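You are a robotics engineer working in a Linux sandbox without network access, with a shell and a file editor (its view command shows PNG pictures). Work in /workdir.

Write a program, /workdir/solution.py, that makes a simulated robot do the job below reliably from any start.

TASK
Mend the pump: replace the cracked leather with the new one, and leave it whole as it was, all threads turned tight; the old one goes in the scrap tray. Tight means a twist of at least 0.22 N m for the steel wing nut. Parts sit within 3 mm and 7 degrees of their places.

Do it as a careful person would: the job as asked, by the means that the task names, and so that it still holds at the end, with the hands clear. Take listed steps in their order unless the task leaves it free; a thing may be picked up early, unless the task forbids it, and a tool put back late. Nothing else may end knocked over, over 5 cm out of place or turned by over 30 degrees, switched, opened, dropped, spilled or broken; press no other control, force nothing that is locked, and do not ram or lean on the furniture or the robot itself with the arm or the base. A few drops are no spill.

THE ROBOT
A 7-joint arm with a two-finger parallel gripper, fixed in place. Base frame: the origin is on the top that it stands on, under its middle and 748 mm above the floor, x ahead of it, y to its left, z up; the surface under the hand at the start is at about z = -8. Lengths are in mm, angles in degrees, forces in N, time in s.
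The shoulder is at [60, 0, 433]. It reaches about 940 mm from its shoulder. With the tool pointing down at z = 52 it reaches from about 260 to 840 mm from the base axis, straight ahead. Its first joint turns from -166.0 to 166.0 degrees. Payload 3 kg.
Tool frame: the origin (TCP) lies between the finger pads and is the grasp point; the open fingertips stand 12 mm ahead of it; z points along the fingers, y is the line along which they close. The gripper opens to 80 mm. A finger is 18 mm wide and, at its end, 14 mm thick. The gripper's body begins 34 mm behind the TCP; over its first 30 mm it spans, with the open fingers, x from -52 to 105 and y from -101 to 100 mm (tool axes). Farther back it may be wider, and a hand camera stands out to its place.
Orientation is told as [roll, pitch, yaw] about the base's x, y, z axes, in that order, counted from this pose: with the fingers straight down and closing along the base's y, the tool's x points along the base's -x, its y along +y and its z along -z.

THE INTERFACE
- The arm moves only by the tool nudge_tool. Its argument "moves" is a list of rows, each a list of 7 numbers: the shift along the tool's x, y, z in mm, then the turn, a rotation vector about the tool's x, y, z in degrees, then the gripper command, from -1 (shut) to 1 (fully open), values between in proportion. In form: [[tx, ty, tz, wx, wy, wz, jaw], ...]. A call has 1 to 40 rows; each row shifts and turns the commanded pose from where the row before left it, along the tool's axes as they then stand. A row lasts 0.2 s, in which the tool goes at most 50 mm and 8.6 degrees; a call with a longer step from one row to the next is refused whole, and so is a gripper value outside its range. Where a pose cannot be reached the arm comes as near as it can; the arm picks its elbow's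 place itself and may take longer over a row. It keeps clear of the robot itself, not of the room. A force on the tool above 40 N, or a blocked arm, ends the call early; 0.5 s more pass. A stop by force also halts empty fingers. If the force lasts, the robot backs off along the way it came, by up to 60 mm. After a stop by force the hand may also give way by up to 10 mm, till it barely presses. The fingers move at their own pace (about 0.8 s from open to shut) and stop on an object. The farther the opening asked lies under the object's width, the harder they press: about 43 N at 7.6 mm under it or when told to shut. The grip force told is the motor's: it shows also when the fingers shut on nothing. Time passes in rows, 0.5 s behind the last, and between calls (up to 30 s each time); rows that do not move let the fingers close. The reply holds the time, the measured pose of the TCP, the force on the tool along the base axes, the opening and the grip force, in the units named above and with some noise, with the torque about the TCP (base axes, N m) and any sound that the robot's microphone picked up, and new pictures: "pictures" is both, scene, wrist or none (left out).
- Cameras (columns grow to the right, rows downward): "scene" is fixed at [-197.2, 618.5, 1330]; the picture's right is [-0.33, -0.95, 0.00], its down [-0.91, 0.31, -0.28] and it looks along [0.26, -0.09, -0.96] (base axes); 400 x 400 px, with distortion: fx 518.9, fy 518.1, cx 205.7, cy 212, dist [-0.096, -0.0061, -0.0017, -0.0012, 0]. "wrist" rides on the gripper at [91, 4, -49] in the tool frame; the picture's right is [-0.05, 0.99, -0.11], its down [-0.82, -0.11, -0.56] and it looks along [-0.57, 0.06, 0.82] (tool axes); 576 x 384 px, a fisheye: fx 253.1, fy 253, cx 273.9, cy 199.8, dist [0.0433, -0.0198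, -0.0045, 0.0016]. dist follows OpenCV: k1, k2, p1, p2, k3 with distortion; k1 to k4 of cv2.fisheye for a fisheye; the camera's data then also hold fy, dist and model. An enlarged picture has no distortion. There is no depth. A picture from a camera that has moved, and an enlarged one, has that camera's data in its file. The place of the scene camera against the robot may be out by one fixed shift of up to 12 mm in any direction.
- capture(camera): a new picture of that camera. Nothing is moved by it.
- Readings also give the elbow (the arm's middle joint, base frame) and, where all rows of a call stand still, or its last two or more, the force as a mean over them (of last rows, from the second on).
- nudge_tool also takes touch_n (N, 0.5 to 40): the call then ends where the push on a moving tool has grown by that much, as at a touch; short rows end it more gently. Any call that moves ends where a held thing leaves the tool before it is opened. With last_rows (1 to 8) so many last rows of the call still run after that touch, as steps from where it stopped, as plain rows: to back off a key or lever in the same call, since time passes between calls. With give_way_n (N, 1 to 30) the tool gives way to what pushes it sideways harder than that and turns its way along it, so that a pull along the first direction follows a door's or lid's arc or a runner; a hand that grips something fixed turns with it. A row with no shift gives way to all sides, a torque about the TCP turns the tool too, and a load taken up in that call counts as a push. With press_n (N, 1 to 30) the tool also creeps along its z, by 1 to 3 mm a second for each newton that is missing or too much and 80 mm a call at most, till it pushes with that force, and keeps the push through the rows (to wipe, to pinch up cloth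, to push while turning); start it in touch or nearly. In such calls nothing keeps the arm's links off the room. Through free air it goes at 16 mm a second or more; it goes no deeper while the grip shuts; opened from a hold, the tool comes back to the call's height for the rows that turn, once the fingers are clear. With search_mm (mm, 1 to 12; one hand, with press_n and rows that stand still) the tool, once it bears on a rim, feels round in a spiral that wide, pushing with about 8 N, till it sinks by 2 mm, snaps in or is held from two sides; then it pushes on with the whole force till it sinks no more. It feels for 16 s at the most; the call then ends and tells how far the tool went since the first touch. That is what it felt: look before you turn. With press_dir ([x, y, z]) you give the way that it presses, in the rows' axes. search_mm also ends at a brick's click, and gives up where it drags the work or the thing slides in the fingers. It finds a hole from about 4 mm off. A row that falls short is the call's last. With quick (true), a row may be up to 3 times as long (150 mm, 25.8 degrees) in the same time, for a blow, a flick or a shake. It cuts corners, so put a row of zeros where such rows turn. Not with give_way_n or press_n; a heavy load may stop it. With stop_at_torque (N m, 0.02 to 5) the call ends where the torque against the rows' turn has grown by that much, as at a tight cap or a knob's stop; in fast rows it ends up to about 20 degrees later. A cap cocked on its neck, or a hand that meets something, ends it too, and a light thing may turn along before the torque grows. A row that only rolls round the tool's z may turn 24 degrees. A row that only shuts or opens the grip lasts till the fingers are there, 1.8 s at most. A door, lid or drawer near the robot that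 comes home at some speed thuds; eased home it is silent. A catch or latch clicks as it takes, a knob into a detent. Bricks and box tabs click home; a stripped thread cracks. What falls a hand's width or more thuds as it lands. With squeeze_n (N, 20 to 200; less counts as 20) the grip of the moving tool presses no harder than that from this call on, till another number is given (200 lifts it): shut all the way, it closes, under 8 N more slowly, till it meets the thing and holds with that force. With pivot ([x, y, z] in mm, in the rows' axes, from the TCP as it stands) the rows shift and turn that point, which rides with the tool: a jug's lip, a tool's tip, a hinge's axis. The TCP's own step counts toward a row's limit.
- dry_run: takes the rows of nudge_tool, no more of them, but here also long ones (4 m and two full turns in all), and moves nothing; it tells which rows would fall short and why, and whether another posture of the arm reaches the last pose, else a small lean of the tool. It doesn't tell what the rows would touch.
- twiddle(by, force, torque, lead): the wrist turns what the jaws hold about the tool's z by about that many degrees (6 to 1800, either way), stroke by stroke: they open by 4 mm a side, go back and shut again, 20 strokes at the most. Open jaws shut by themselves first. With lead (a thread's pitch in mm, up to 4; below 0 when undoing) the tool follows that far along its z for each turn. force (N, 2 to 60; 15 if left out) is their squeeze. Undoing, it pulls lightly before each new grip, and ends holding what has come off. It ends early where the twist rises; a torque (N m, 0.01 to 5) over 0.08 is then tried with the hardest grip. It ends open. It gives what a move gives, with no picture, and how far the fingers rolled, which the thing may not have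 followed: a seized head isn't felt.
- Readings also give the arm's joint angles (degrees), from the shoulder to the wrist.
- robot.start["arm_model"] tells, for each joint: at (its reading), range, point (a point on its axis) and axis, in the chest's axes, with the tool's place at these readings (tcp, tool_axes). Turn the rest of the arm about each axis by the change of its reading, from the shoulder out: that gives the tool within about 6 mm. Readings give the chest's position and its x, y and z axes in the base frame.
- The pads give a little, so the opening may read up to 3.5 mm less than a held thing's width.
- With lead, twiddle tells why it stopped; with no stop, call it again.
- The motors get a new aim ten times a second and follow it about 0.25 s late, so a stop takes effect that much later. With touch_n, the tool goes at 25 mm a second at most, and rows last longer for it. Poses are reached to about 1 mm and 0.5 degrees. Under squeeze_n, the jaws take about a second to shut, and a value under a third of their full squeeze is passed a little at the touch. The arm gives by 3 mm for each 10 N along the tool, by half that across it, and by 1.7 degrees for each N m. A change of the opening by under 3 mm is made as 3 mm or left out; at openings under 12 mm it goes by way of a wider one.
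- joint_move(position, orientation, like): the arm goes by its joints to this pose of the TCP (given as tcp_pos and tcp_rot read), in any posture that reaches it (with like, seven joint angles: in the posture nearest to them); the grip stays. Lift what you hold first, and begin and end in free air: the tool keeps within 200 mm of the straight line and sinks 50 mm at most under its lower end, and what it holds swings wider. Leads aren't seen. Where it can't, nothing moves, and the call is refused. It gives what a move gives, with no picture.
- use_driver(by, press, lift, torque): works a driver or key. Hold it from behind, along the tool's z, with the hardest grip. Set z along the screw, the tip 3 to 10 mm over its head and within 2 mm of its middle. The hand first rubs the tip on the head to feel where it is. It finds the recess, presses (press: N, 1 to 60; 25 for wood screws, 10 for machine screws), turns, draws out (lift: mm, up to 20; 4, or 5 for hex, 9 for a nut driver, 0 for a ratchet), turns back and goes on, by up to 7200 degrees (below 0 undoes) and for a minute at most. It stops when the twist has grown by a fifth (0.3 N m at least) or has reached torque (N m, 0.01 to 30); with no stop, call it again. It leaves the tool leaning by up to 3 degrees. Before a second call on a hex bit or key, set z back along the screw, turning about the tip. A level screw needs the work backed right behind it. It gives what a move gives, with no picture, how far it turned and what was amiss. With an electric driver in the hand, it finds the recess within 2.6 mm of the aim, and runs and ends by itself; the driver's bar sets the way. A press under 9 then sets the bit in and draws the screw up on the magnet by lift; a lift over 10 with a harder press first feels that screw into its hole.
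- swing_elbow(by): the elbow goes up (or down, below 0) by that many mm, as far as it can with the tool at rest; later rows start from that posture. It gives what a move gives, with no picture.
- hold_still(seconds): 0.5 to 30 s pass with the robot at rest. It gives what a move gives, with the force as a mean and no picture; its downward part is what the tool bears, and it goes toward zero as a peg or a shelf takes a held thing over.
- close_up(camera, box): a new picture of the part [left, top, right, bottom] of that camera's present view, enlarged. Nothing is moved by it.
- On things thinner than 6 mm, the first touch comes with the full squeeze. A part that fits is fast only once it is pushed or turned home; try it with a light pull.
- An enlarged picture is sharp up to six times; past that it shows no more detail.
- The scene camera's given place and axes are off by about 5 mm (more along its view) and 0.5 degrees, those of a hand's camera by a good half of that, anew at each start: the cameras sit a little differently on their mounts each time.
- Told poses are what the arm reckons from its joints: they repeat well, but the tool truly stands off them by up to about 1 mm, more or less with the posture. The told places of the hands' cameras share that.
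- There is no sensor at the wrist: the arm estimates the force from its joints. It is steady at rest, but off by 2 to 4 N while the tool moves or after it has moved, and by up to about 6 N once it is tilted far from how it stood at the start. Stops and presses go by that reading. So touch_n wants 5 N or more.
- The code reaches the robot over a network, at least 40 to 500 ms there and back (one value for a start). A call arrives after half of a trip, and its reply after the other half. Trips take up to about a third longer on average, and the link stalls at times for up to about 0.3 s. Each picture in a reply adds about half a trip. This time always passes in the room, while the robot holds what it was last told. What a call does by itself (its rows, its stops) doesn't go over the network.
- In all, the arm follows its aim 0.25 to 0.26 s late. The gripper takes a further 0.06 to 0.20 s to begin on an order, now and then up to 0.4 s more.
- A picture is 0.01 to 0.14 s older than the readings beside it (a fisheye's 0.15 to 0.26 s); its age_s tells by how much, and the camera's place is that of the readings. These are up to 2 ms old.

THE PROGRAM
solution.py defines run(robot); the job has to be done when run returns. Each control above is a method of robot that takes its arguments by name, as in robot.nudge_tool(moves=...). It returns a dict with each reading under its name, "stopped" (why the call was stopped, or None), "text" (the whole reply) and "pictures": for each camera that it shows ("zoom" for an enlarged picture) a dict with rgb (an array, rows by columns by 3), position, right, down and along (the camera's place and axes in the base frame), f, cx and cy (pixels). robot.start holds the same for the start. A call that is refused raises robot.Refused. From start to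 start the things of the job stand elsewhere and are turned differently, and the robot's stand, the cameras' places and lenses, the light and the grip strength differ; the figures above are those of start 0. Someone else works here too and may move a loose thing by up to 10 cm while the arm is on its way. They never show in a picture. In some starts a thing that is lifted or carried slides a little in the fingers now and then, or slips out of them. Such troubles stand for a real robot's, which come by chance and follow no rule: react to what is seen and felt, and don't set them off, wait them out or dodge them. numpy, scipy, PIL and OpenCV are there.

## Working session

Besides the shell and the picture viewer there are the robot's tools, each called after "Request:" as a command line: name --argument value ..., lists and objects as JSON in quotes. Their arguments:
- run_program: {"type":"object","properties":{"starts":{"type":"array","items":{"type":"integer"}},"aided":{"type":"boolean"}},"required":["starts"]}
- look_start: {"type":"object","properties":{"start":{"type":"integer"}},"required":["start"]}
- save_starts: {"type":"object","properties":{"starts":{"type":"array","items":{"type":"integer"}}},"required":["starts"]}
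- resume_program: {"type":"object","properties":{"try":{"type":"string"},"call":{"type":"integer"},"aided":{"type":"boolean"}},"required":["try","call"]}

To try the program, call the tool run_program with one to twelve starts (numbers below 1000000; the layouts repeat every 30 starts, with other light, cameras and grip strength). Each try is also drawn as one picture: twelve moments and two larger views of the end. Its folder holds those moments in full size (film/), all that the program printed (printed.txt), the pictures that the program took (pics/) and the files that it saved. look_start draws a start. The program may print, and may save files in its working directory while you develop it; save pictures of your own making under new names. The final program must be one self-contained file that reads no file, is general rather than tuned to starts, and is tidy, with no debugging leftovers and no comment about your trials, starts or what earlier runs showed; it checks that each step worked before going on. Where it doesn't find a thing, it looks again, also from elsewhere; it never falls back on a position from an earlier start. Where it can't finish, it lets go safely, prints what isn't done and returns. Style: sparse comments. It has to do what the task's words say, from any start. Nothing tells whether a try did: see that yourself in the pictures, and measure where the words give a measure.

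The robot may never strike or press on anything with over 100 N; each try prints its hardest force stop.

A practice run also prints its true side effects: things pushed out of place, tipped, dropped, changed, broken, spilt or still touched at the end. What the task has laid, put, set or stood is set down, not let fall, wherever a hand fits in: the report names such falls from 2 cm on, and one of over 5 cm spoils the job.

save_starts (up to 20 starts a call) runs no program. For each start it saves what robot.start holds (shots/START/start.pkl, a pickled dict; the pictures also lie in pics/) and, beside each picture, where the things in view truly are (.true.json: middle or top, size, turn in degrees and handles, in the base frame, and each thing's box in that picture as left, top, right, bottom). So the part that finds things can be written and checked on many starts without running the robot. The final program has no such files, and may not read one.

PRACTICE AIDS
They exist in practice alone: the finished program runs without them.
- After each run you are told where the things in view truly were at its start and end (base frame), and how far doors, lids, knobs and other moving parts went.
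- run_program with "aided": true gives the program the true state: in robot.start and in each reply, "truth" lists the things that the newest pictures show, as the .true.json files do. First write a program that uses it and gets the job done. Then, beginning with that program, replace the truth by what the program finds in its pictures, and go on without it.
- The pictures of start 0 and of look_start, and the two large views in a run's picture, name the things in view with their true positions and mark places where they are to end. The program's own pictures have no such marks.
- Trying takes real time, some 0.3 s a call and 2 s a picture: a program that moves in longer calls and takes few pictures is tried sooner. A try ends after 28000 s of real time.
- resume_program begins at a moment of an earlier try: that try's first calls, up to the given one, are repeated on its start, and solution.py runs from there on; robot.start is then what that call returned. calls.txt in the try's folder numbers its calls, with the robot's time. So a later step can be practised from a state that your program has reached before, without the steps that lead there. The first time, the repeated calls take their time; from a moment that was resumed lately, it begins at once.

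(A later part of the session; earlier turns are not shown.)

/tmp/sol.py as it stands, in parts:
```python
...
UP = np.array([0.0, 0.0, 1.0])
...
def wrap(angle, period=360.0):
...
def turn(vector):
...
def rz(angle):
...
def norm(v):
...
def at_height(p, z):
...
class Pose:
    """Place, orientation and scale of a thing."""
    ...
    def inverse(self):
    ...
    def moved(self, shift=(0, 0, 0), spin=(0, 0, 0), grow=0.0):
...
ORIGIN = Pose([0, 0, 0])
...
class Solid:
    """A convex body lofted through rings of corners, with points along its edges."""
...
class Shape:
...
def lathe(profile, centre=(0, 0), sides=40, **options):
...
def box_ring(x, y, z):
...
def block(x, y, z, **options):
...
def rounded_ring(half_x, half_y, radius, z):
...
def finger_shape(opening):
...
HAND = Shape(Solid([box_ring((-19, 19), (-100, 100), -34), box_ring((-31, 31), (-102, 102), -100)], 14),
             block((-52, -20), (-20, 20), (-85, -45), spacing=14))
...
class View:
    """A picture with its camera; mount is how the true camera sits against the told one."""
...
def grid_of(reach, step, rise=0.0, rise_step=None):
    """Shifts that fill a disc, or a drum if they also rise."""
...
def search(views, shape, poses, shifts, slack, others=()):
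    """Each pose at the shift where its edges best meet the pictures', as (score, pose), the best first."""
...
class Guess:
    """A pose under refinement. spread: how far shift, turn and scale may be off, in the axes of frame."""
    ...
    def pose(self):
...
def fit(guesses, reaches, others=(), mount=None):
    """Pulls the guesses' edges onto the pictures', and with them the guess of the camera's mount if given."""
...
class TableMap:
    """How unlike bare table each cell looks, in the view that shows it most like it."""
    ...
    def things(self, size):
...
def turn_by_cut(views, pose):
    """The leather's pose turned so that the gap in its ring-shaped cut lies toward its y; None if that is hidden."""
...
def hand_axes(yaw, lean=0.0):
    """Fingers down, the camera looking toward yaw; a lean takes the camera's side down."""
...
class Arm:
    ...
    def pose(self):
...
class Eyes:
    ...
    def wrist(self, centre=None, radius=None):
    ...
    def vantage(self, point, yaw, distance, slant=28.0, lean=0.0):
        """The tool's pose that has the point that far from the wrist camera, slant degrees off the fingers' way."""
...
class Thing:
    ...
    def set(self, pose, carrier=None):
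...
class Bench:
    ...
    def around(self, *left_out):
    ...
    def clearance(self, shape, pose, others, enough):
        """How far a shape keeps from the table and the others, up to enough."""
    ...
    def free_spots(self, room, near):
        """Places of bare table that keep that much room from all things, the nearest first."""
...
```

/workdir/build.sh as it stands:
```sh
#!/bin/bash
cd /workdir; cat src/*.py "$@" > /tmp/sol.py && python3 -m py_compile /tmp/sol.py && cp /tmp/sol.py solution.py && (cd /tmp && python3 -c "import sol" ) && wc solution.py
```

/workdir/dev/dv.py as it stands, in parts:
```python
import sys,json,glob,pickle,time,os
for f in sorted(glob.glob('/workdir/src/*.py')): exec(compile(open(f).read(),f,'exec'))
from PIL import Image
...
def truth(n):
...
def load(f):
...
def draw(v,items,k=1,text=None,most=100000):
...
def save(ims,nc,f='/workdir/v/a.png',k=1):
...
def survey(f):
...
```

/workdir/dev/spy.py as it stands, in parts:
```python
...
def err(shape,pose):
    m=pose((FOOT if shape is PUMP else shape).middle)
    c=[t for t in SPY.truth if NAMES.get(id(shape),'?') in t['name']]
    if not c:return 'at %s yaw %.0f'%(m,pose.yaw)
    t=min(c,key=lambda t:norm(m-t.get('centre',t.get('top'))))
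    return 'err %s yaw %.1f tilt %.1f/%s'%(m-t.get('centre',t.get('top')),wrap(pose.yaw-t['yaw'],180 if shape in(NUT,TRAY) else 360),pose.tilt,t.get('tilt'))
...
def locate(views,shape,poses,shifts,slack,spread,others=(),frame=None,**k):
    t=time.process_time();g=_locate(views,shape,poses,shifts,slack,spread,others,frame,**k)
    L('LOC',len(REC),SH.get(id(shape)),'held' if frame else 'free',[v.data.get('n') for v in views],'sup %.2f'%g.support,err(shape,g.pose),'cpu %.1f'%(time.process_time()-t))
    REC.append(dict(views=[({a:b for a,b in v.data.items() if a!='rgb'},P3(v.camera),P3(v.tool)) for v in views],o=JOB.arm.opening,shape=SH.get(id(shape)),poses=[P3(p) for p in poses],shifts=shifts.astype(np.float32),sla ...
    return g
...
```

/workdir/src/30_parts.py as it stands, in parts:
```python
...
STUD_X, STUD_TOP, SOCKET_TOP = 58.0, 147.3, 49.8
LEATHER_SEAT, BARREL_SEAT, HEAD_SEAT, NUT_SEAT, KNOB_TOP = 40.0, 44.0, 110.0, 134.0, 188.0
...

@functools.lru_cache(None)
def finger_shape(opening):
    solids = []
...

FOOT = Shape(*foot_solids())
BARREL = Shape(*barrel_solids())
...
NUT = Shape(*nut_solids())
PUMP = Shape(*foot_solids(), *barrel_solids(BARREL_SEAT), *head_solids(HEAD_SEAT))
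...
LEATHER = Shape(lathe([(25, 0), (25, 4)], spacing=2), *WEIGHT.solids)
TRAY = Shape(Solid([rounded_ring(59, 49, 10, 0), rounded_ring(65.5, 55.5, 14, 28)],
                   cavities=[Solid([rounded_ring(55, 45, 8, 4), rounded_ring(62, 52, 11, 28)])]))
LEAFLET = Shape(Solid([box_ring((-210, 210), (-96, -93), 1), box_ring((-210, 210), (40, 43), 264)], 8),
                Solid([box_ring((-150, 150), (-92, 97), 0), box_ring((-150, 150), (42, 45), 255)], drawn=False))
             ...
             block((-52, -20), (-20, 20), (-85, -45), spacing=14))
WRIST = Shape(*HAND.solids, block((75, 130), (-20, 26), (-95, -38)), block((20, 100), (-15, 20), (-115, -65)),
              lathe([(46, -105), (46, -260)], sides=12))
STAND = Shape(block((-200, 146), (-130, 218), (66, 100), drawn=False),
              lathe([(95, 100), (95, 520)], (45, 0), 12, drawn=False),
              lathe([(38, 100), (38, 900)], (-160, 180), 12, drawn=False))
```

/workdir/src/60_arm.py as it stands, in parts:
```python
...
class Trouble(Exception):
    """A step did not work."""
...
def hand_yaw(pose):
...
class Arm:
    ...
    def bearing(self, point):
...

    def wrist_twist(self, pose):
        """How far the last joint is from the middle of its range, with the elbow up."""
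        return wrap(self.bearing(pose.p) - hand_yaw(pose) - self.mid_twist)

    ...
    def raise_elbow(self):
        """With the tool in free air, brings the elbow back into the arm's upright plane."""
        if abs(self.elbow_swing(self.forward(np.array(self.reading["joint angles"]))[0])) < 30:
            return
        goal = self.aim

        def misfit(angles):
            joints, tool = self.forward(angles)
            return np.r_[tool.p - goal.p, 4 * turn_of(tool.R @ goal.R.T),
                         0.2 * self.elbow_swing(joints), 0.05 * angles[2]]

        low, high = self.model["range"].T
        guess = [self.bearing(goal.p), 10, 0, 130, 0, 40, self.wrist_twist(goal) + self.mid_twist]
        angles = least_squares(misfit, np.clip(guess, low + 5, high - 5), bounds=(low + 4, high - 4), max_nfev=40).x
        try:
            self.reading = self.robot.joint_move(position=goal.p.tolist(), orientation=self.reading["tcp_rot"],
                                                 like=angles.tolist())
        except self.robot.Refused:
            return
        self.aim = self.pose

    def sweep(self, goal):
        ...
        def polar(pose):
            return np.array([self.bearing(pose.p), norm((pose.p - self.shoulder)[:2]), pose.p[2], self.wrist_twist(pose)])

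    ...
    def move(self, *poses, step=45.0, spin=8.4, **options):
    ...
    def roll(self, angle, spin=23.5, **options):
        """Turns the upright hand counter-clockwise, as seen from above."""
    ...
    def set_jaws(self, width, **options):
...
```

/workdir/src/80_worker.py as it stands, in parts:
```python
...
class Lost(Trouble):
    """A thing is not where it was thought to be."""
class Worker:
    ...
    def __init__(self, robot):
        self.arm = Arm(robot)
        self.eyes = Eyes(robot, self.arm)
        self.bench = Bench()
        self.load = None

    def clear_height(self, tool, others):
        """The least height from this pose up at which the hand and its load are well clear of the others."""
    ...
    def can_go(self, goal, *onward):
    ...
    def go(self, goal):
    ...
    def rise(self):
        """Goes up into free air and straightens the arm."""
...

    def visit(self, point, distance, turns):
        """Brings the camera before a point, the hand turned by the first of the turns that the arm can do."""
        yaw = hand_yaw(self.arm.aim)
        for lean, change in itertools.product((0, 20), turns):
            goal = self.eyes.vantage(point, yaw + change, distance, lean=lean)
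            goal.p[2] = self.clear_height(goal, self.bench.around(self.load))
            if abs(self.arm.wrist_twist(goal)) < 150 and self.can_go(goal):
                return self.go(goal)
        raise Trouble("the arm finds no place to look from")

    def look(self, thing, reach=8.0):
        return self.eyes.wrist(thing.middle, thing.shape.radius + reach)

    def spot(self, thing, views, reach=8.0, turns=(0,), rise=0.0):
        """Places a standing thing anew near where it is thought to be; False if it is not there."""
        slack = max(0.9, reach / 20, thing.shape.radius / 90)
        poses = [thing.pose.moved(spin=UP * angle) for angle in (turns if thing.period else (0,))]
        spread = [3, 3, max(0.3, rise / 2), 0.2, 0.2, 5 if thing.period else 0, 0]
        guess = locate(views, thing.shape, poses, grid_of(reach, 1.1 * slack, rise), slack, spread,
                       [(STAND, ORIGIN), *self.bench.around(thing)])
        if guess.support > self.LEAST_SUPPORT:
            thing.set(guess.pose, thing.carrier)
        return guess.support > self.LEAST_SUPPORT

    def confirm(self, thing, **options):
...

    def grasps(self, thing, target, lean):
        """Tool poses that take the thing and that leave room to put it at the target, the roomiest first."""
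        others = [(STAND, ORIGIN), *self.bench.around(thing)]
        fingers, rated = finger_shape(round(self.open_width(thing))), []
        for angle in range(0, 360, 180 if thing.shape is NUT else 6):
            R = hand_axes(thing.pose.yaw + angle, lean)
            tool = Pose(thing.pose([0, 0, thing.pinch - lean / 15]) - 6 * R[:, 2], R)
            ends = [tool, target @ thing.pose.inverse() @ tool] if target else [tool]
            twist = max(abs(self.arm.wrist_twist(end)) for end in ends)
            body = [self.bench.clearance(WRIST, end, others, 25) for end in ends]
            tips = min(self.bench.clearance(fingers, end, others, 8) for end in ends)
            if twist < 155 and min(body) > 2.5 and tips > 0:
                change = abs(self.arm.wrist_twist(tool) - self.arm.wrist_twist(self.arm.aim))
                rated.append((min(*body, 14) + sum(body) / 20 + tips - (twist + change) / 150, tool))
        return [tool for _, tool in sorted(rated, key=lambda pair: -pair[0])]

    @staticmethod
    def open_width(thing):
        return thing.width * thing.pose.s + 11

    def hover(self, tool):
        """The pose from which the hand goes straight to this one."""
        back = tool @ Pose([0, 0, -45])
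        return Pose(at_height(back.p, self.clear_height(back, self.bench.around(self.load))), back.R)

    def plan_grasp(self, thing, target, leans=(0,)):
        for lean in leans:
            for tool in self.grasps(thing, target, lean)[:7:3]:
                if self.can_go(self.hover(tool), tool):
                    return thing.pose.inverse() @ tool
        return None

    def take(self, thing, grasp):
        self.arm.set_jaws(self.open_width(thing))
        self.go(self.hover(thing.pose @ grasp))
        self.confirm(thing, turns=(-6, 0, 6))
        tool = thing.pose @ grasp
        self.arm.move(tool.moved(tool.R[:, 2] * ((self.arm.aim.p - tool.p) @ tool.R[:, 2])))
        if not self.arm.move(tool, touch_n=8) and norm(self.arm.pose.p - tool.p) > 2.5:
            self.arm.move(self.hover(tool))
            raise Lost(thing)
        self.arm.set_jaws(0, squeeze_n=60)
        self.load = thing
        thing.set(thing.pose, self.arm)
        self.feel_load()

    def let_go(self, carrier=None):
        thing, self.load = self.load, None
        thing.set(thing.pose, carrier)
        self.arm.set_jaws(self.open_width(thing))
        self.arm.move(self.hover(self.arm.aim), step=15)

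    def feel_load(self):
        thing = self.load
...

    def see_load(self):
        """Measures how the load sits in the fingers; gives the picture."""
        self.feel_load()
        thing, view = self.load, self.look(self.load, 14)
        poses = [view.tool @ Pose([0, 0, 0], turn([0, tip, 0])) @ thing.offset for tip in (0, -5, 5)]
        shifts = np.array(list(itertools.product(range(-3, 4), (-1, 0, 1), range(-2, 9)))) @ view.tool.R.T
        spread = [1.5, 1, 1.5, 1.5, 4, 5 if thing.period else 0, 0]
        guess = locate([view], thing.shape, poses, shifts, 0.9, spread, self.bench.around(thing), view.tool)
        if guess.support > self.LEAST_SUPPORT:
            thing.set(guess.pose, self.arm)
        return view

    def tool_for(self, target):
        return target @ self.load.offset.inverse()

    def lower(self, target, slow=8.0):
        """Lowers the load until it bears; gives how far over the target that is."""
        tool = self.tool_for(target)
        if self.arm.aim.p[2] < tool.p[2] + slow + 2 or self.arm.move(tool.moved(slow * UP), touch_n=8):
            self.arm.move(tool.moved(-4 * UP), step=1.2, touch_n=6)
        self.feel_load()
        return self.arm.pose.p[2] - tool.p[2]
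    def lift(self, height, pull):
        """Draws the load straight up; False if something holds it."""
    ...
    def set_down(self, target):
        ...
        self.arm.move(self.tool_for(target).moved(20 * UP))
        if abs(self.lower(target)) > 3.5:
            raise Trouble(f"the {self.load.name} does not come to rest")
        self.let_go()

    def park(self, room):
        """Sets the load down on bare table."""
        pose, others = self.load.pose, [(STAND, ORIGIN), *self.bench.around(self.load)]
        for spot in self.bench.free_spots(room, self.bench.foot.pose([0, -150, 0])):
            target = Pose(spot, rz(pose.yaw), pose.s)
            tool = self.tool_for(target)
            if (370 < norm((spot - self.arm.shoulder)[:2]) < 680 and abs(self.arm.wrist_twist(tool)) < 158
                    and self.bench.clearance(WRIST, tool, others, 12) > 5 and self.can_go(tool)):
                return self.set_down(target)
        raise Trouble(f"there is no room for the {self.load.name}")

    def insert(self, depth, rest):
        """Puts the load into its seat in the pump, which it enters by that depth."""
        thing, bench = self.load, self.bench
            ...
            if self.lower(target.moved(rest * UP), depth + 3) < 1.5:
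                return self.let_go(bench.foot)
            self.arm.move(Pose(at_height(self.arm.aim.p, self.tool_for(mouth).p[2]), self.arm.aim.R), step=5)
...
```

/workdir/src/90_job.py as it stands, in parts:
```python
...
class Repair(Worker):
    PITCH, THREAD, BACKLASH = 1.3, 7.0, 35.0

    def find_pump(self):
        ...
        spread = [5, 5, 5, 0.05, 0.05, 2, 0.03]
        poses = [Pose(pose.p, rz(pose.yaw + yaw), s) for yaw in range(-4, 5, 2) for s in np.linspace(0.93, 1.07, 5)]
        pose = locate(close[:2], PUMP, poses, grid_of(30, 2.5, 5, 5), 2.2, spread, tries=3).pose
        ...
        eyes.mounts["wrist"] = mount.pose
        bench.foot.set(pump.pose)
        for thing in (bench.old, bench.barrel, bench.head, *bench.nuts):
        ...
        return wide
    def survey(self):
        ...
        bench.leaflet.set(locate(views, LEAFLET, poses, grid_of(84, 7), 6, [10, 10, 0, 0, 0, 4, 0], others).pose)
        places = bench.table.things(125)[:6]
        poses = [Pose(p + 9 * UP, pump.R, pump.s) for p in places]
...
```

```bash
cd /workdir
cat >> dev/dv.py <<'E'

def rec(run):
    R=pickle.load(open(f'/workdir/runs/{run}/rec.pkl','rb'));P=lambda t:t and Pose(*t)
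    def get(i):
        x=dict(R[i]);V=[]
        for d,cam,tool in x['views']:
            f=glob.glob(f'/workdir/runs/{run}/pics/%03d_*.png'%d['n'])[0]
            v=View(dict(d,rgb=np.array(Image.open(f).convert('RGB'))));v.camera=P(cam);v.tool=P(tool)
            if tool:v.blockers=[(HAND,v.tool),(finger_shape(x['o']),v.tool)]
            V.append(v)
        x.update(views=V,name=x['shape'],shape=globals()[x['shape']],poses=[P(p) for p in x['poses']],others=[(globals()[s],P(p)) for s,p in x['others']],frame=P(x['frame']),pose=P(x['pose']))
        return type('R',(),x)
    return R,get
E
cat > dev/t4.py <<'E'
from dv import *
B=[]
for n in range(30):
    s=pickle.load(open(f'/workdir/shots/{n}/start.pkl','rb'))
    t=Pose(s['tcp_pos'],Rotation.from_euler('xyz',s['tcp_rot'],degrees=True).as_matrix()@hand_axes(0))
    b=t.inverse()@View(s['pictures']['wrist']).told;B.append([*b.p,*b.R[:,2]])
print(np.min(B,0),np.max(B,0))
R,get=rec('021_start0');ims=[]
for i in(22,10,23,1):
    x=get(i);ims.append(draw(x.views[0],[(x.shape,x.pose)]))
    if i==22:print([t for t in x.truth if 'scrap' in t['name']])
R,get=rec('021_start9');x=get(4);print([t for t in x.truth if 'scrap' in t['name']])
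x=get(6);ims.append(draw(x.views[0],[(x.shape,x.pose)]))
print([ (truth(n)['scrap']['size'],round(truth(n)['hand pump foot']['size'][0]/180,2)) for n in range(12)])
save(ims,3,k=.8)
E
cd dev && python3 t4.py
```

```text
[ 82.7   -4.25 -53.96  -0.63  -0.06   0.77] [ 95.31   5.9  -47.5   -0.49   0.07   0.87]Traceback (most recent call last):
  File "/workdir/dev/t4.py", line 10, in <module>
    x=get(i);ims.append(draw(x.views[0],[(x.shape,x.pose)]))
  File "/workdir/dev/dv.py", line 35, in get
    f=glob.glob(f'/workdir/runs/{run}/pics/%03d_*.png'%d['n'])[0]
      ~~~~~~~~~~~~~~~~~~~~~~~~~~~~~~~~~~~~~~~~~~~~~~~~~~~~~~~~^^^
IndexError: list index out of range
```

View /workdir/v/a.png

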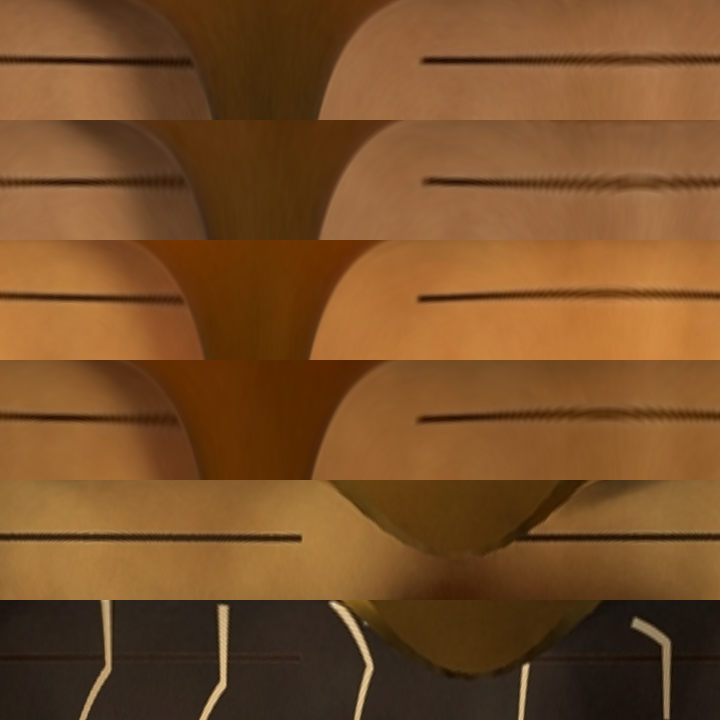

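```bash
cd /workdir && ls runs/021_start0/pics/*.png | xargs -n1 basename | tr '\n' ' '; grep -o "\[[0-9, ]*\] sup" runs/021_start0/log.txt | tr -d '\n'; sed -n '86,94p' runs/021_start0/calls.txt | cut -c1-100
```

```text
000_scene.png 000_wrist.png 005_wrist.png 006_zoom.png 009_wrist.png 010_zoom.png 012_wrist.png 013_zoom.png 016_wrist.png 017_zoom.png 018_zoom.png 025_zoom.png 034_zoom.png 089_zoom.png 112_zoom.png 116_zoom.png 125_zoom.png 136_zoom.png 144_zoom.png 201_zoom.png 218_zoom.png 222_zoom.png 231_zoom.png 243_zoom.png 250_zoom.png 262_zoom.png 269_zoom.png 280_zoom.png 286_zoom.png 288_zoom.png 305_zoom.png 313_zoom.png [5, 8] sup[5, 8, 11, 14] sup[4, 7, 10, 13] sup[4, 7, 10, 13] sup[4, 7, 10, 13] sup[19] sup[26] sup[69] sup[88] sup[92] sup[100] sup[109] sup[116] sup[167] sup[182] sup[186] sup[194] sup[205] sup[212] sup[223] sup[230] sup[240] sup[246] sup[248] sup[264] sup[264, 272] sup86 198.4 s nudge_tool
87 201.5 s nudge_tool
88 201.9 s close_up
89 202.6 s dry_run
90 203.8 s nudge_tool
91 207.3 s nudge_tool
92 207.7 s close_up
93 209.1 s nudge_tool
94 211.7 s nudge_tool
```

```bash
cd /workdir && python3 - <<'E'
f='dev/dv.py';t=open(f).read()
t=t.replace("f=glob.glob(f'/workdir/runs/{run}/pics/%03d_*.png'%d['n'])[0]","f=picfile(run,d['n'])")
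t+='''
def picfile(run,n):
    C=[int(l.split()[0]) for l in open(f'/workdir/runs/{run}/calls.txt') if 'capture' in l or 'close_up' in l]
    F=sorted([f for f in glob.glob(f'/workdir/runs/{run}/pics/*.png') if '/000_' not in f],key=lambda f:int(os.path.basename(f).split('_')[0]))
    return F[C.index(n)]
'''
open(f,'w').write(t)
E
cd dev && python3 t4.py && echo ok
```

```text
[ 82.7   -4.25 -53.96  -0.63  -0.06   0.77] [ 95.31   5.9  -47.5   -0.49   0.07   0.87]
[{'name': 'scrap', 'top': [135.0, 694.0, -4.0], 'size': [120.0, 113.0], 'yaw': -51.0}, {'name': 'scrap tray', 'centre': [135.0, 694.0, 6.0], 'size': [126.0, 119.0, 28.0], 'yaw': -51.0, 'tilt': 0, 'foot_top_z': [-8.0, 20.0]}]
[{'name': 'scrap', 'top': [264.0, -738.0, -5.0], 'size': [116.0, 99.0], 'yaw': 152.0}, {'name': 'scrap tray', 'centre': [264.0, -738.0, 6.0], 'size': [122.0, 105.0, 30.0], 'yaw': 152.0, 'tilt': 0, 'foot_top_z': [-9.0, 21.0]}]
[([120.0, 113.0], 0.93), ([122.0, 111.0], 0.93), ([117.0, 101.0], 0.96), ([127.0, 107.0], 0.97), ([125.0, 111.0], 1.02), ([133.0, 99.0], 1.03), ([119.0, 110.0], 0.94), ([118.0, 105.0], 1.08), ([119.0, 99.0], 1.08), ([116.0, 99.0], 1.07), ([134.0, 107.0], 0.95), ([115.0, 97.0], 1.06)]
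ok
```

View /workdir/v/a.png

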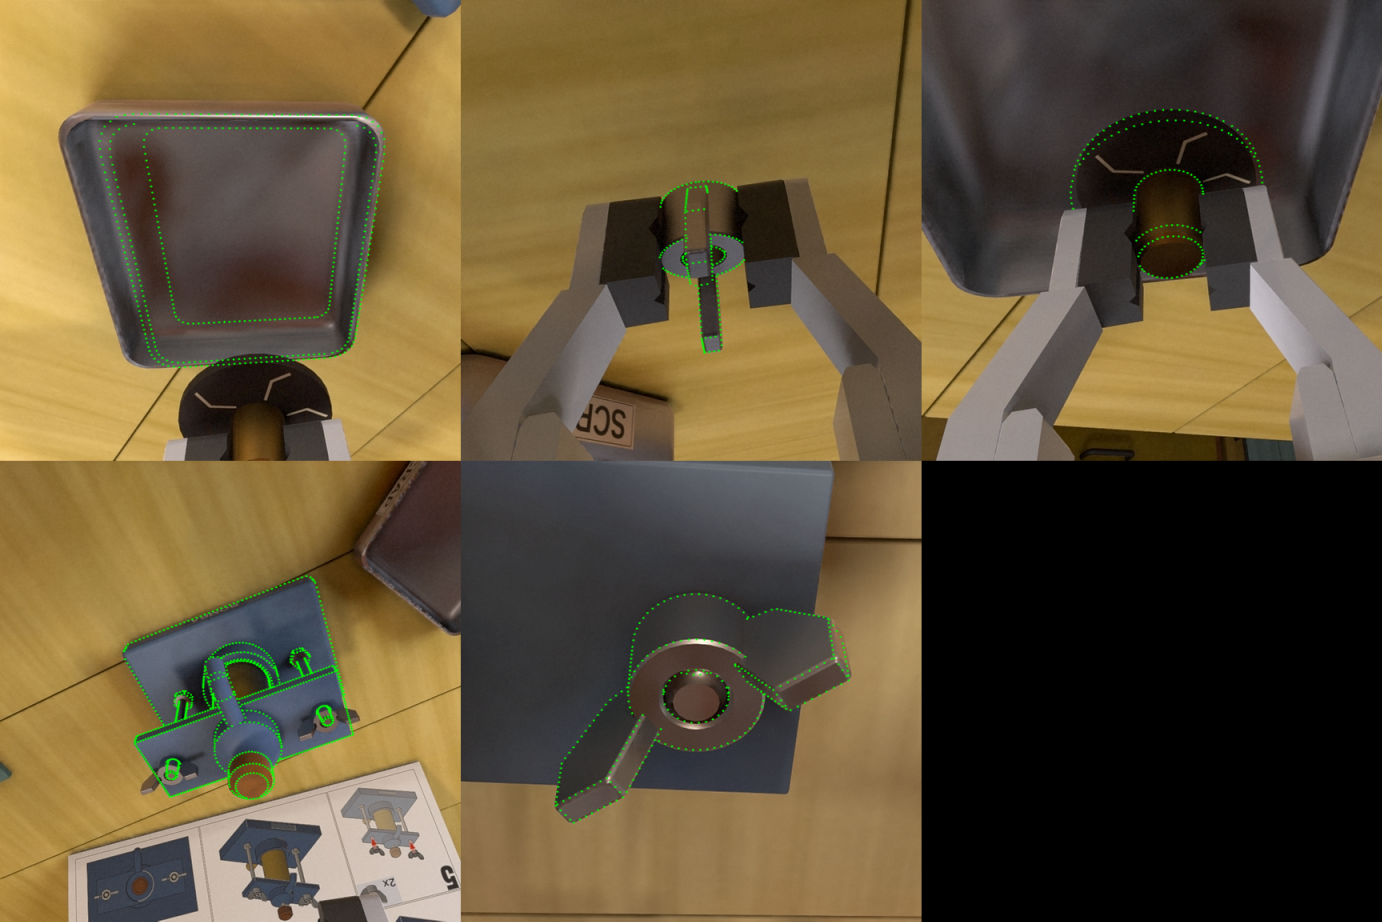

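```bash
cd /workdir && ls src dev && python3 - <<'E'
def sub(f,a,b):
    t=open(f).read();assert t.count(a)==1,(f,a,t.count(a));open(f,'w').write(t.replace(a,b))
f='src/30_parts.py';t=open(f).read()
a=t.index('TRAY = Shape(');b=t.index('LEAFLET = ')
t=t[:a]+'TRAY = tray_shape(65.5, 55.5)\n'+t[b:]
t=t.replace('''@functools.lru_cache(None)
def finger_shape''','''def tray_shape(half_x, half_y):
    def rings(*levels):
        return [rounded_ring(half_x - inset, half_y - inset, 13 - inset, z) for inset, z in levels]

    return Shape(Solid(rings((3, 0), (0.5, 4), (0, 28)), cavities=[Solid(rings((12, 4), (6, 6.5), (3.5, 11), (3, 28)))]))


@functools.lru_cache(None)
def finger_shape''')
open(f,'w').write(t)
E
cat > dev/t5.py <<'E'
from dv import *
ims=[];ST=[(STAND,ORIGIN)]
TR=[tray_shape(x,y) for x in(62,65.5,69) for y in(52.5,55.5,58.5)]
for f in sorted(glob.glob('/workdir/runs/0[12]*/survey.pkl')):
    n=int(f.split('start')[1].split('/')[0]);T=truth(n);V,p,sv=survey(f);W=V[:4];t=time.time()
    oth=ST+[(PUMP,p)];tt=np.array(T['scrap']['top']);tl=np.array(T['new leather']['centre'])
    M=TableMap(W,p.p)
    places=[q for q in [*M.things(125)[:5],p([-210,-60,0]),p([-210,60,0])] if norm(q-tl)>110 and norm(q-p.p)>150]
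    H=[search(W[::2],TRAY,[Pose(q,rz(y)) for y in range(0,180,8)],grid_of(60,4),3.5,oth)[0] for q in places]
    print(n,(p.R.T@(tt-p.p))[:2].round(),[(round(float(s),2),int(norm((h.p-tt)[:2]))) for s,h in H],end=' ')
    h=max(H,key=lambda h:h[0])[1]
    S=max(TR,key=lambda S:search(W,S,[h.moved(spin=UP*a) for a in(-3,0,3,87,90,93)],grid_of(9,1.5),1.8,oth)[0][0])
    g=locate(W,S,[h.moved(spin=UP*a) for a in(-3,0,3,87,90,93)],grid_of(9,1.5),1.8,[3,3,1,0,0,3,.02],oth)
    print(round(g.support,2),(g.pose.p-tt)[:2],round(time.time()-t,1))
E
cd dev && python3 t5.py; python3 - <<'E'
import sys;sys.path.insert(0,'/workdir/dev')
from dv import *
A=[]
for n in range(30):
    T=truth(n);R=rz(T['hand pump foot']['yaw']);c=np.array(T['brass pump barrel']['centre'])
    A.append([*(R.T@(T['scrap']['top']-c))[:2],*(R.T@(T['new leather']['centre']-c))[:2]] if 'scrap' in T and 'new leather' in T else [np.nan]*4)
print(np.nanmin(A,0),np.nanmax(A,0))
E
```

```text
dev:
dv.py
e1.py
e10.py
e11.py
e12.py
e2.py
e3.py
e4.py
e5.py
e6.py
e7.py
e8.py
e9.py
finger.py
fingerfit.py
geo.json
geo.py
geofit.py
lib0.py
lib1.py
lib2.py
ratios.py
spy.py
t1.py
t2.py
t3.py
t4.py
truth.py

src:
10_head.py
20_shape.py
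30_parts.py
40_view.py
50_fit.py
60_arm.py
70_eyes.py
75_bench.py
80_worker.py
90_job.py
9 [-250.  -39.] [(0.21, 3), (0.15, 768), (0.21, 3), (0.09, 89)] 0.45 [0.74 0.71] 4.2
0 [-202.  -51.] [(0.23, 3), (0.08, 293), (0.06, 477), (0.24, 3), (0.09, 117)] 0.4 [0.13 0.07] 5.3
1 [-211.   60.] [(0.22, 3), (0.1, 923), (0.09, 123), (0.23, 3)] 0.4 [-1.83 -1.23] 4.2
10 [-187.    4.] [(0.23, 1), (0.05, 921), (0.24, 2), (0.2, 1)] 0.4 [-0.3   0.82] 4.7
11 [-240.  -63.] [(0.16, 2), (0.17, 675), (0.18, 1), (0.11, 99)] 0.38 [-2.3   0.56] 4.2
12 [-207.  -55.] [(0.07, 880), (0.26, 1), (0.05, 536), (0.26, 2), (0.05, 117)] 0.4 [-1.06  0.7 ] 5.1
2 [205.  12.] [(0.18, 5), (0.04, 449), (0.06, 368)] 0.35 [ 1.24 -3.76] 4.0
3 [-179.  -10.] [(0.09, 383), (0.09, 795), (0.05, 843), (0.28, 0), (0.14, 10)] 0.34 [-0.39 -1.77] 4.6
4 [-215.  -15.] [(0.28, 0), (0.1, 381), (0.28, 1), (0.13, 18)] 0.41 [-0.12  0.33] 4.6
5 [-191.   -5.] [(0.23, 1), (0.05, 268), (0.22, 1), (0.14, 9)] 0.39 [-1.15  0.3 ] 4.4
6 [-220. -128.] [(0.21, 4), (0.13, 702), (0.11, 404), (0.11, 17), (0.07, 127)] 0.39 [-0.8  -1.99] 5.1
7 [-230.  -22.] [(0.22, 2), (0.12, 676), (0.22, 2), (0.08, 104)] 0.36 [ 0.65 -0.38] 4.1
8 [-225.  -75.] [(0.24, 3), (0.1, 713), (0.25, 1), (0.08, 102)] 0.36 [-1.85  1.6 ] 4.5
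[-254.44 -128.    251.97 -183.7 ] [-180.43   97.75  329.99   63.27]
```

```bash
cd /workdir && cat > dev/ed.py <<'E'
def sub(f,a,b):
    f='/workdir/src/'+f;t=open(f).read();assert t.count(a)==1,(f,a,t.count(a));open(f,'w').write(t.replace(a,b))
def cut(f,a,b,new):
    f='/workdir/src/'+f;t=open(f).read();assert t.count(a)==1,(f,a,t.count(a));i=t.index(a);j=t.index(b,i+1) if b else len(t);open(f,'w').write(t[:i]+new+t[j:])
E
cd dev && python3 - <<'E'
from ed import *
cut('30_parts.py','WRIST = Shape(','STAND = Shape(','')
sub('30_parts.py','''FOOT = Shape(''','''def wrist_shape(camera):
    """The hand with its camera and the arm's last link."""
    housing = Solid([camera(box_ring((-20, 20), (-16.5, 16.5), z)) for z in (-36, 0)])
    return Shape(*HAND.solids, housing, block((20, 100), (-18, 18), (-115, -65)), lathe([(46, -105), (46, -260)], sides=12))


FOOT = Shape(''')
f='80_worker.py'
t=open('/workdir/src/'+f).read().replace('WRIST','self.wrist');open('/workdir/src/'+f,'w').write(t)
sub(f,'''        self.load = None

    def clear''','''        self.wrist = wrist_shape(self.eyes.bracket)
        self.load = None

    def clear''')
cut(f,'    def visit(','    def look(','''    def visit(self, point, distance, turned=0.0):
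        """Brings the camera before a point, the hand turned from now by about that much either way."""
        goals = []
        for (lean, slant), change in itertools.product(((0, 18), (5, 35), (25, 35)), range(-150, 181, 30)):
            goal = self.eyes.vantage(point, hand_yaw(self.arm.aim) + change, distance, slant, lean)
            if abs(self.arm.wrist_twist(goal)) < 150 and self.arm.radius(goal.p) > 265:
                goals.append((abs(abs(change) - turned) + lean + slant, goal))
        for _, goal in sorted(goals, key=lambda pair: pair[0]):
            goal.p[2] = self.clear_height(goal, self.bench.around(self.load))
            if self.can_go(goal):
                return self.go(goal)
        raise Trouble("the arm finds no place to look from")

''')
sub(f,'spread = [3, 3, max(0.3, rise / 2), 0.2, 0.2, 5 if thing.period else 0, 0]','spread = [reach / 3, reach / 3, rise / 2, 0, 0, 5 if thing.period else 0, 0]')
sub(f,'370 < norm((spot - self.arm.shoulder)[:2]) < 680','370 < self.arm.radius(spot) < 680')
cut(f,'    def grasps(','    @staticmethod','''    def grasps(self, thing, target, lean, higher):
        """Tool poses that take the thing and that leave room to put it at the target, the roomiest first."""
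        others = [(STAND, ORIGIN), *self.bench.around(thing)]
        fingers, rated = finger_shape(round(self.open_width(thing))), []
        for angle in range(0, 360, 180 if thing.shape is NUT else 6):
            R = hand_axes(thing.pose.yaw + angle, lean)
            tool = Pose(thing.pose([0, 0, thing.pinch + higher - lean / 25]) - 6 * R[:, 2], R)
            ends = [tool, target @ thing.pose.inverse() @ tool] if target else [tool]
            twist = max(abs(self.arm.wrist_twist(end)) for end in ends)
            body = [self.bench.clearance(self.wrist, end, others, 25) for end in ends]
            tips = min(self.bench.clearance(fingers, end, others, 8) for end in ends)
            if twist < 155 and min(body) > (0 if lean else 2) and tips > 0:
                change = abs(self.arm.wrist_twist(tool) - self.arm.wrist_twist(self.arm.aim))
                rated.append((min(*body, 14) + sum(body) / 20 + tips - (twist + change) / 150, tool))
        return [tool for _, tool in sorted(rated, key=lambda pair: -pair[0])]

''')
cut(f,'    def plan_grasp(','    def take(','''    def plan_grasp(self, thing, target=None):
        """The tool's pose against the thing; the hand may lean if the thing is only to be moved aside."""
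        for lean, higher in [(0, 0)] if target else [(0, 0), (0, 2.5), (0, 5), (12, 0), (22, 0), (30, 0)]:
            for tool in self.grasps(thing, target, lean, higher)[:4]:
                if self.can_go(self.hover(tool), tool):
                    return thing.pose.inverse() @ tool
        return None

''')
sub(f,'''    def take(self, thing, grasp):
''','''    def take(self, thing, grasp=None):
        grasp = grasp or self.plan_grasp(thing)
        if not grasp:
            raise Trouble(f"the hand cannot get at the {thing.name}")
''')
cut(f,'    def let_go(','    def feel_load(','''    def let_go(self, height=None, carrier=None):
        """Opens and draws back; the load is taken to stand upright at that height, if one is given."""
        thing, pose, self.load = self.load, self.load.pose, None
        thing.set(pose if height is None else Pose(at_height(pose.p, height), rz(pose.yaw), pose.s), carrier)
        self.arm.set_jaws(self.open_width(thing))
        self.arm.move(self.hover(self.arm.aim), step=15)

''')
cut(f,'    def see_load(','    def tool_for(','''    def see_load(self):
        """Measures how the load sits in the fingers: straight in the pads' grooves, unless it shows otherwise."""
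        self.feel_load()
        thing, view = self.load, self.look(self.load, 14)
        held, spin = thing.offset, 5 if thing.period else 0

        def best(offsets, sideways, spread):
            shifts = np.array(list(itertools.product(sideways, (0,), range(-3, 10)))) @ view.tool.R.T
            return locate([view], thing.shape, [view.tool @ offset for offset in offsets], shifts, 0.9, spread,
                          self.bench.around(thing), view.tool)

        straight = Pose(held.p * UP, rz(held.yaw) @ turn([180, 0, 0]), held.s)
        guess = best([straight], (0,), [0.02, 0.1, 2, 0, 0, spin, 0])
        askew = best([Pose([0, 0, 0], turn([0, tip, 0])) @ held for tip in range(-18, 19, 6)], range(-5, 6),
                     [1.5, 0.5, 1.5, 0.5, 4, spin, 0])
        guess = askew if askew.support > guess.support + 0.1 else guess
        if guess.support > self.LEAST_SUPPORT:
            thing.offset = view.tool.inverse() @ guess.pose
        return view

''')
sub(f,'''does not come to rest")
        self.let_go()''','''does not come to rest")
        self.let_go(target.p[2])''')
sub(f,'if abs(self.lower(target)) > 3.5:','if abs(self.lower(target)) > 3 + target.tilt / 2:')
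cut(f,'    def park(','    def insert(','''    def park(self, room):
        """Sets the load down on bare table, a little tipped if a leaning hand would touch the table first."""
        pose, others = self.load.pose, [(STAND, ORIGIN), *self.bench.around(self.load)]
        for spot, tip in itertools.product(self.bench.free_spots(room, self.bench.foot.pose([0, -150, 0])), (0, 4, 8)):
            R = rz(self.arm.bearing(spot) - self.arm.bearing(pose.p) + pose.yaw)
            target = Pose(spot, R @ turn(tip * self.load.offset.R[1]), pose.s)
            tool = self.tool_for(target)
            if (370 < self.arm.radius(spot) < 680 and self.bench.clearance(self.wrist, tool, others, 12) > 5
                    and self.can_go(tool)):
                return self.set_down(target)
        raise Trouble(f"there is no room for the {self.load.name}")

''')
sub(f,'return self.let_go(bench.foot)','return self.let_go(target.p[2] + rest, bench.foot)')
sub('60_arm.py','''    def wrist_twist(''','''    def radius(self, point):
        return norm((point - self.shoulder)[:2])

    def wrist_twist(''')
sub('60_arm.py','norm((pose.p - self.shoulder)[:2]), pose.p[2]','self.radius(pose.p), pose.p[2]')
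f='90_job.py'
sub(f,'1.3, 7.0, 35.0','1.28, 6.4, 36.0')
cut(f,'        poses = [Pose(pose.p, rz(pose.yaw + yaw), s)','        bench.foot.set(pump.pose)','''        pump = max((locate(close, PUMP, [Pose(pose.p, rz(pose.yaw + side + yaw), s) for yaw in (-3, 0, 3)
                                         for s in np.linspace(0.93, 1.07, 6)], grid_of(27, 2.5, 6, 3), 2, spread)
                    for side in (0, 180)), key=lambda guess: guess.support)
        if pump.support < self.LEAST_SUPPORT:
            raise Trouble("the pump is not to be found")
        for side in (-90, 90):
            self.go(Pose(pump.pose([0, 0, KNOB_TOP]) + 32 * UP, hand_axes(arm.bearing(middle) + 45 - side)))
            close.append(eyes.wrist(pump.pose([0, 0, 130]), 85))
        mount = Guess(None, eyes.mounts["wrist"], wide + close + fingers.views, [2, 2, 2, 0.3, 0.3, 0.3, 0])
        fit([pump, fingers], [2, 2, 1.5, 1, 1, 0.7, 0.5, 0.4], mount=mount)
        eyes.mounts["wrist"] = mount.pose
''')
cut(f,'        places = bench.table.things(125)[:6]',None,'''        places = [p for p in bench.table.things(125) if 150 < norm(p - pump.p) < 520][:5]
        poses = [Pose(p + 9 * UP, pump.R, pump.s) for p in places]
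        bench.new.set(locate(views, LEATHER, poses, grid_of(50, 2), 2, [3, 3, 1, 0, 0, 0, 0], others).pose)
        places += [pump.p + pump.R @ [-220, y, 0] for y in (-100, 0, 100)]
        poses = [Pose(p, rz(yaw)) for p in places if norm(p - bench.new.pose.p) > 110 for yaw in range(0, 180, 8)]
        pose = search(views[::2], TRAY, poses, grid_of(60, 4), 3.5, others)[0][1]
        poses = [pose.moved(spin=UP * (side + yaw)) for side in (0, 90) for yaw in (-3, 0, 3)]
        bench.tray.shape = max((tray_shape(x, y) for x in (62, 65.5, 69) for y in (52.5, 55.5, 58.5)),
                               key=lambda shape: search(views, shape, poses, grid_of(9, 1.5), 1.8, others)[0][0])
        bench.tray.set(locate(views, bench.tray.shape, poses, grid_of(9, 1.5), 1.8, [3, 3, 0, 0, 0, 3, 0.02], others).pose)

    def stroke(self, nut, most, spin, torque):
        """Turns a nut as far as the wrist goes, the open fingers against its wings; gives how far and if it is free."""
        arm, pose, way = self.arm, nut.pose, np.sign(most)
        last = arm.bearing(pose.p) - arm.mid_twist + way * 120
        room = 90 + (way * (last - pose.yaw) - 90) % 180
        low = max(self.bench.foot.pose([0, 0, KNOB_TOP])[2] - 31, pose([0, 0, 11.6])[2] + 13.5)
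        start = Pose(at_height(pose.p, low), hand_axes(last - way * room))
        over = Pose(pose([0, 0, 22]) + 15 * UP, start.R)
        if norm(arm.aim.p - over.p) > 5:
            self.go(Pose(over.p, hand_axes(hand_yaw(arm.aim))))
        arm.roll(arm.wrist_twist(arm.aim) - arm.wrist_twist(over))
        if not arm.move(start, touch_n=8):
            arm.move(over)
            raise Lost(nut)
        free = (arm.roll(way * min(room, abs(most) + self.BACKLASH), spin, stop_at_torque=torque)
                or arm.roll(way * 20, 2, stop_at_torque=torque))
        turned = way * max(0, abs(arm.wrist_twist(start) - arm.wrist_twist(arm.pose)) - self.BACKLASH)
        nut.offset = nut.offset.moved(UP * self.PITCH * turned / 360, UP * turned)
        eased = hand_axes(hand_yaw(arm.pose) - way * 16)
        arm.move(Pose(start.p, eased), Pose(over.p, eased))
        return turned, free

    def turn_nut(self, nut, angle, spin=22.0, torque=0.45):
        """Turns a nut counter-clockwise by that angle, stroke by stroke; False if it stops short."""
        way, free = np.sign(angle), True
        while free and way * angle > 6:
            turned, free = self.stroke(nut, angle, spin, torque)
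            angle -= turned
        return free

    def see_nut(self, nut):
        """Looks at a nut on its stud; gives by how many degrees it is undone."""
        self.arm.set_jaws(20 * nut.pose.s, squeeze_n=20)
        seat, reckoned = self.bench.seats[nut], nut.offset.p[2]
        sides = [Pose(self.bench.seat(nut).p + 75 * UP, hand_axes(self.bench.foot.pose.yaw + side)) for side in (-90, 90)]
        self.go(min(sides, key=lambda tool: abs(self.arm.wrist_twist(tool))))
        self.confirm(self.bench.foot, turns=(-4, -2, 0, 2, 4))
        nut.offset = Pose(at_height(seat.p, reckoned), nut.offset.R)
        self.confirm(nut, turns=range(-90, 90, 10), reach=0.1, rise=4)
        height = reckoned if abs(nut.offset.p[2] - reckoned) < 0.8 else nut.offset.p[2]
        nut.offset = Pose(at_height(seat.p, height), rz(nut.offset.yaw))
        return 360 * (height - NUT_SEAT) / self.PITCH

    def undo(self, nut):
        least = -180
        for _ in range(8):
            left = 360 * self.THREAD / self.PITCH - self.see_nut(nut)
            if left > 600:
                if self.turn_nut(nut, 30, 5, 1.4):
                    self.turn_nut(nut, left - 400)
                continue
            left = max(left, least)
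            self.turn_nut(nut, left + wrap(20 - nut.offset.yaw - left, 180), 7)
            self.take(nut)
            height = nut.pose.p[2]
            if self.lift(4, 6) and self.lift(8, 8):
                return self.park(35)
            self.let_go(height, self.bench.foot)
            least = 180
        raise Trouble(f"the {nut.name} does not come off")

    def tighten(self, nut):
        stopped = False
        for _ in range(9):
            left = self.see_nut(nut)
            if stopped and left < 270:
                return
            if left > 500:
                stopped = not self.turn_nut(nut, -min(900, left - 300))
            else:
                stopped = not self.turn_nut(nut, -720, 5)
        raise Trouble(f"the {nut.name} does not get tight")

    def remove(self, thing):
        self.rise()
        self.take(thing)
        self.lift(26 if thing is self.bench.head else 14, 15)

    def inspect(self, thing):
        """Looks at a loose part; False if it cannot be told which way round it is."""
        self.visit(thing.middle, 250)
        view = self.look(thing, 15)
        if not self.spot(thing, [view], 12, (-6, 0, 6)):
            raise Lost(thing)
        pose = turn_by_cut([view], thing.pose) if thing is self.bench.new else thing.pose
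        thing.set(pose or thing.pose)
        return pose is not None

    def fit_part(self, thing, depth, rest=0.0):
        for _ in range(3):
            self.rise()
            grasp = self.inspect(thing) and self.plan_grasp(thing, self.bench.seat(thing).moved(rest * UP))
            self.take(thing, grasp)
            if grasp:
                return self.insert(depth * thing.pose.s, rest * thing.pose.s)
            self.arm.move(self.arm.aim @ Pose([0, 0, -40]), step=10)
            self.park(110)
        raise Trouble(f"the hand finds no grip on the {thing.name}")

    def mend(self):
        bench = self.bench
        self.survey()
        for nut in bench.nuts:
            self.rise()
            self.undo(nut)
        self.remove(bench.head)
        self.park(85)
        self.remove(bench.barrel)
        self.park(60)
        self.remove(bench.old)
        self.go(Pose(bench.tray.pose.p + 130 * UP, self.arm.aim.R))
        self.confirm(bench.tray)
        self.set_down(Pose(bench.tray.pose([0, 0, 4]), rz(bench.old.pose.yaw), bench.old.pose.s))
        self.fit_part(bench.new, SOCKET_TOP - LEATHER_SEAT)
        self.fit_part(bench.barrel, SOCKET_TOP - BARREL_SEAT)
        self.fit_part(bench.head, STUD_TOP - HEAD_SEAT - 14)
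        for nut in bench.nuts:
            self.fit_part(nut, STUD_TOP - NUT_SEAT, self.THREAD)
            self.tighten(nut)
        self.rise()


def run(robot):
    Repair(robot).mend()
''')
t=open('spy.py').read()
t=t.replace("NAMES.get(id(shape),'?')","NAMES.get(id(shape),'scrap')").replace("SH.get(id(shape))","SH.get(id(shape),'TRAY')").replace("SH.get(id(s))","SH.get(id(s),'TRAY')")
t=t.replace("'held' if frame else 'free',","'held %s'%frame.inverse()(g.pose.p) if frame else 'moved %s'%(g.pose.p-poses[0].p),")
open('spy.py','w').write(t)
E
cd .. && ./build.sh dev/spy.py
```

```text
 1317  7138 65078 solution.py
```

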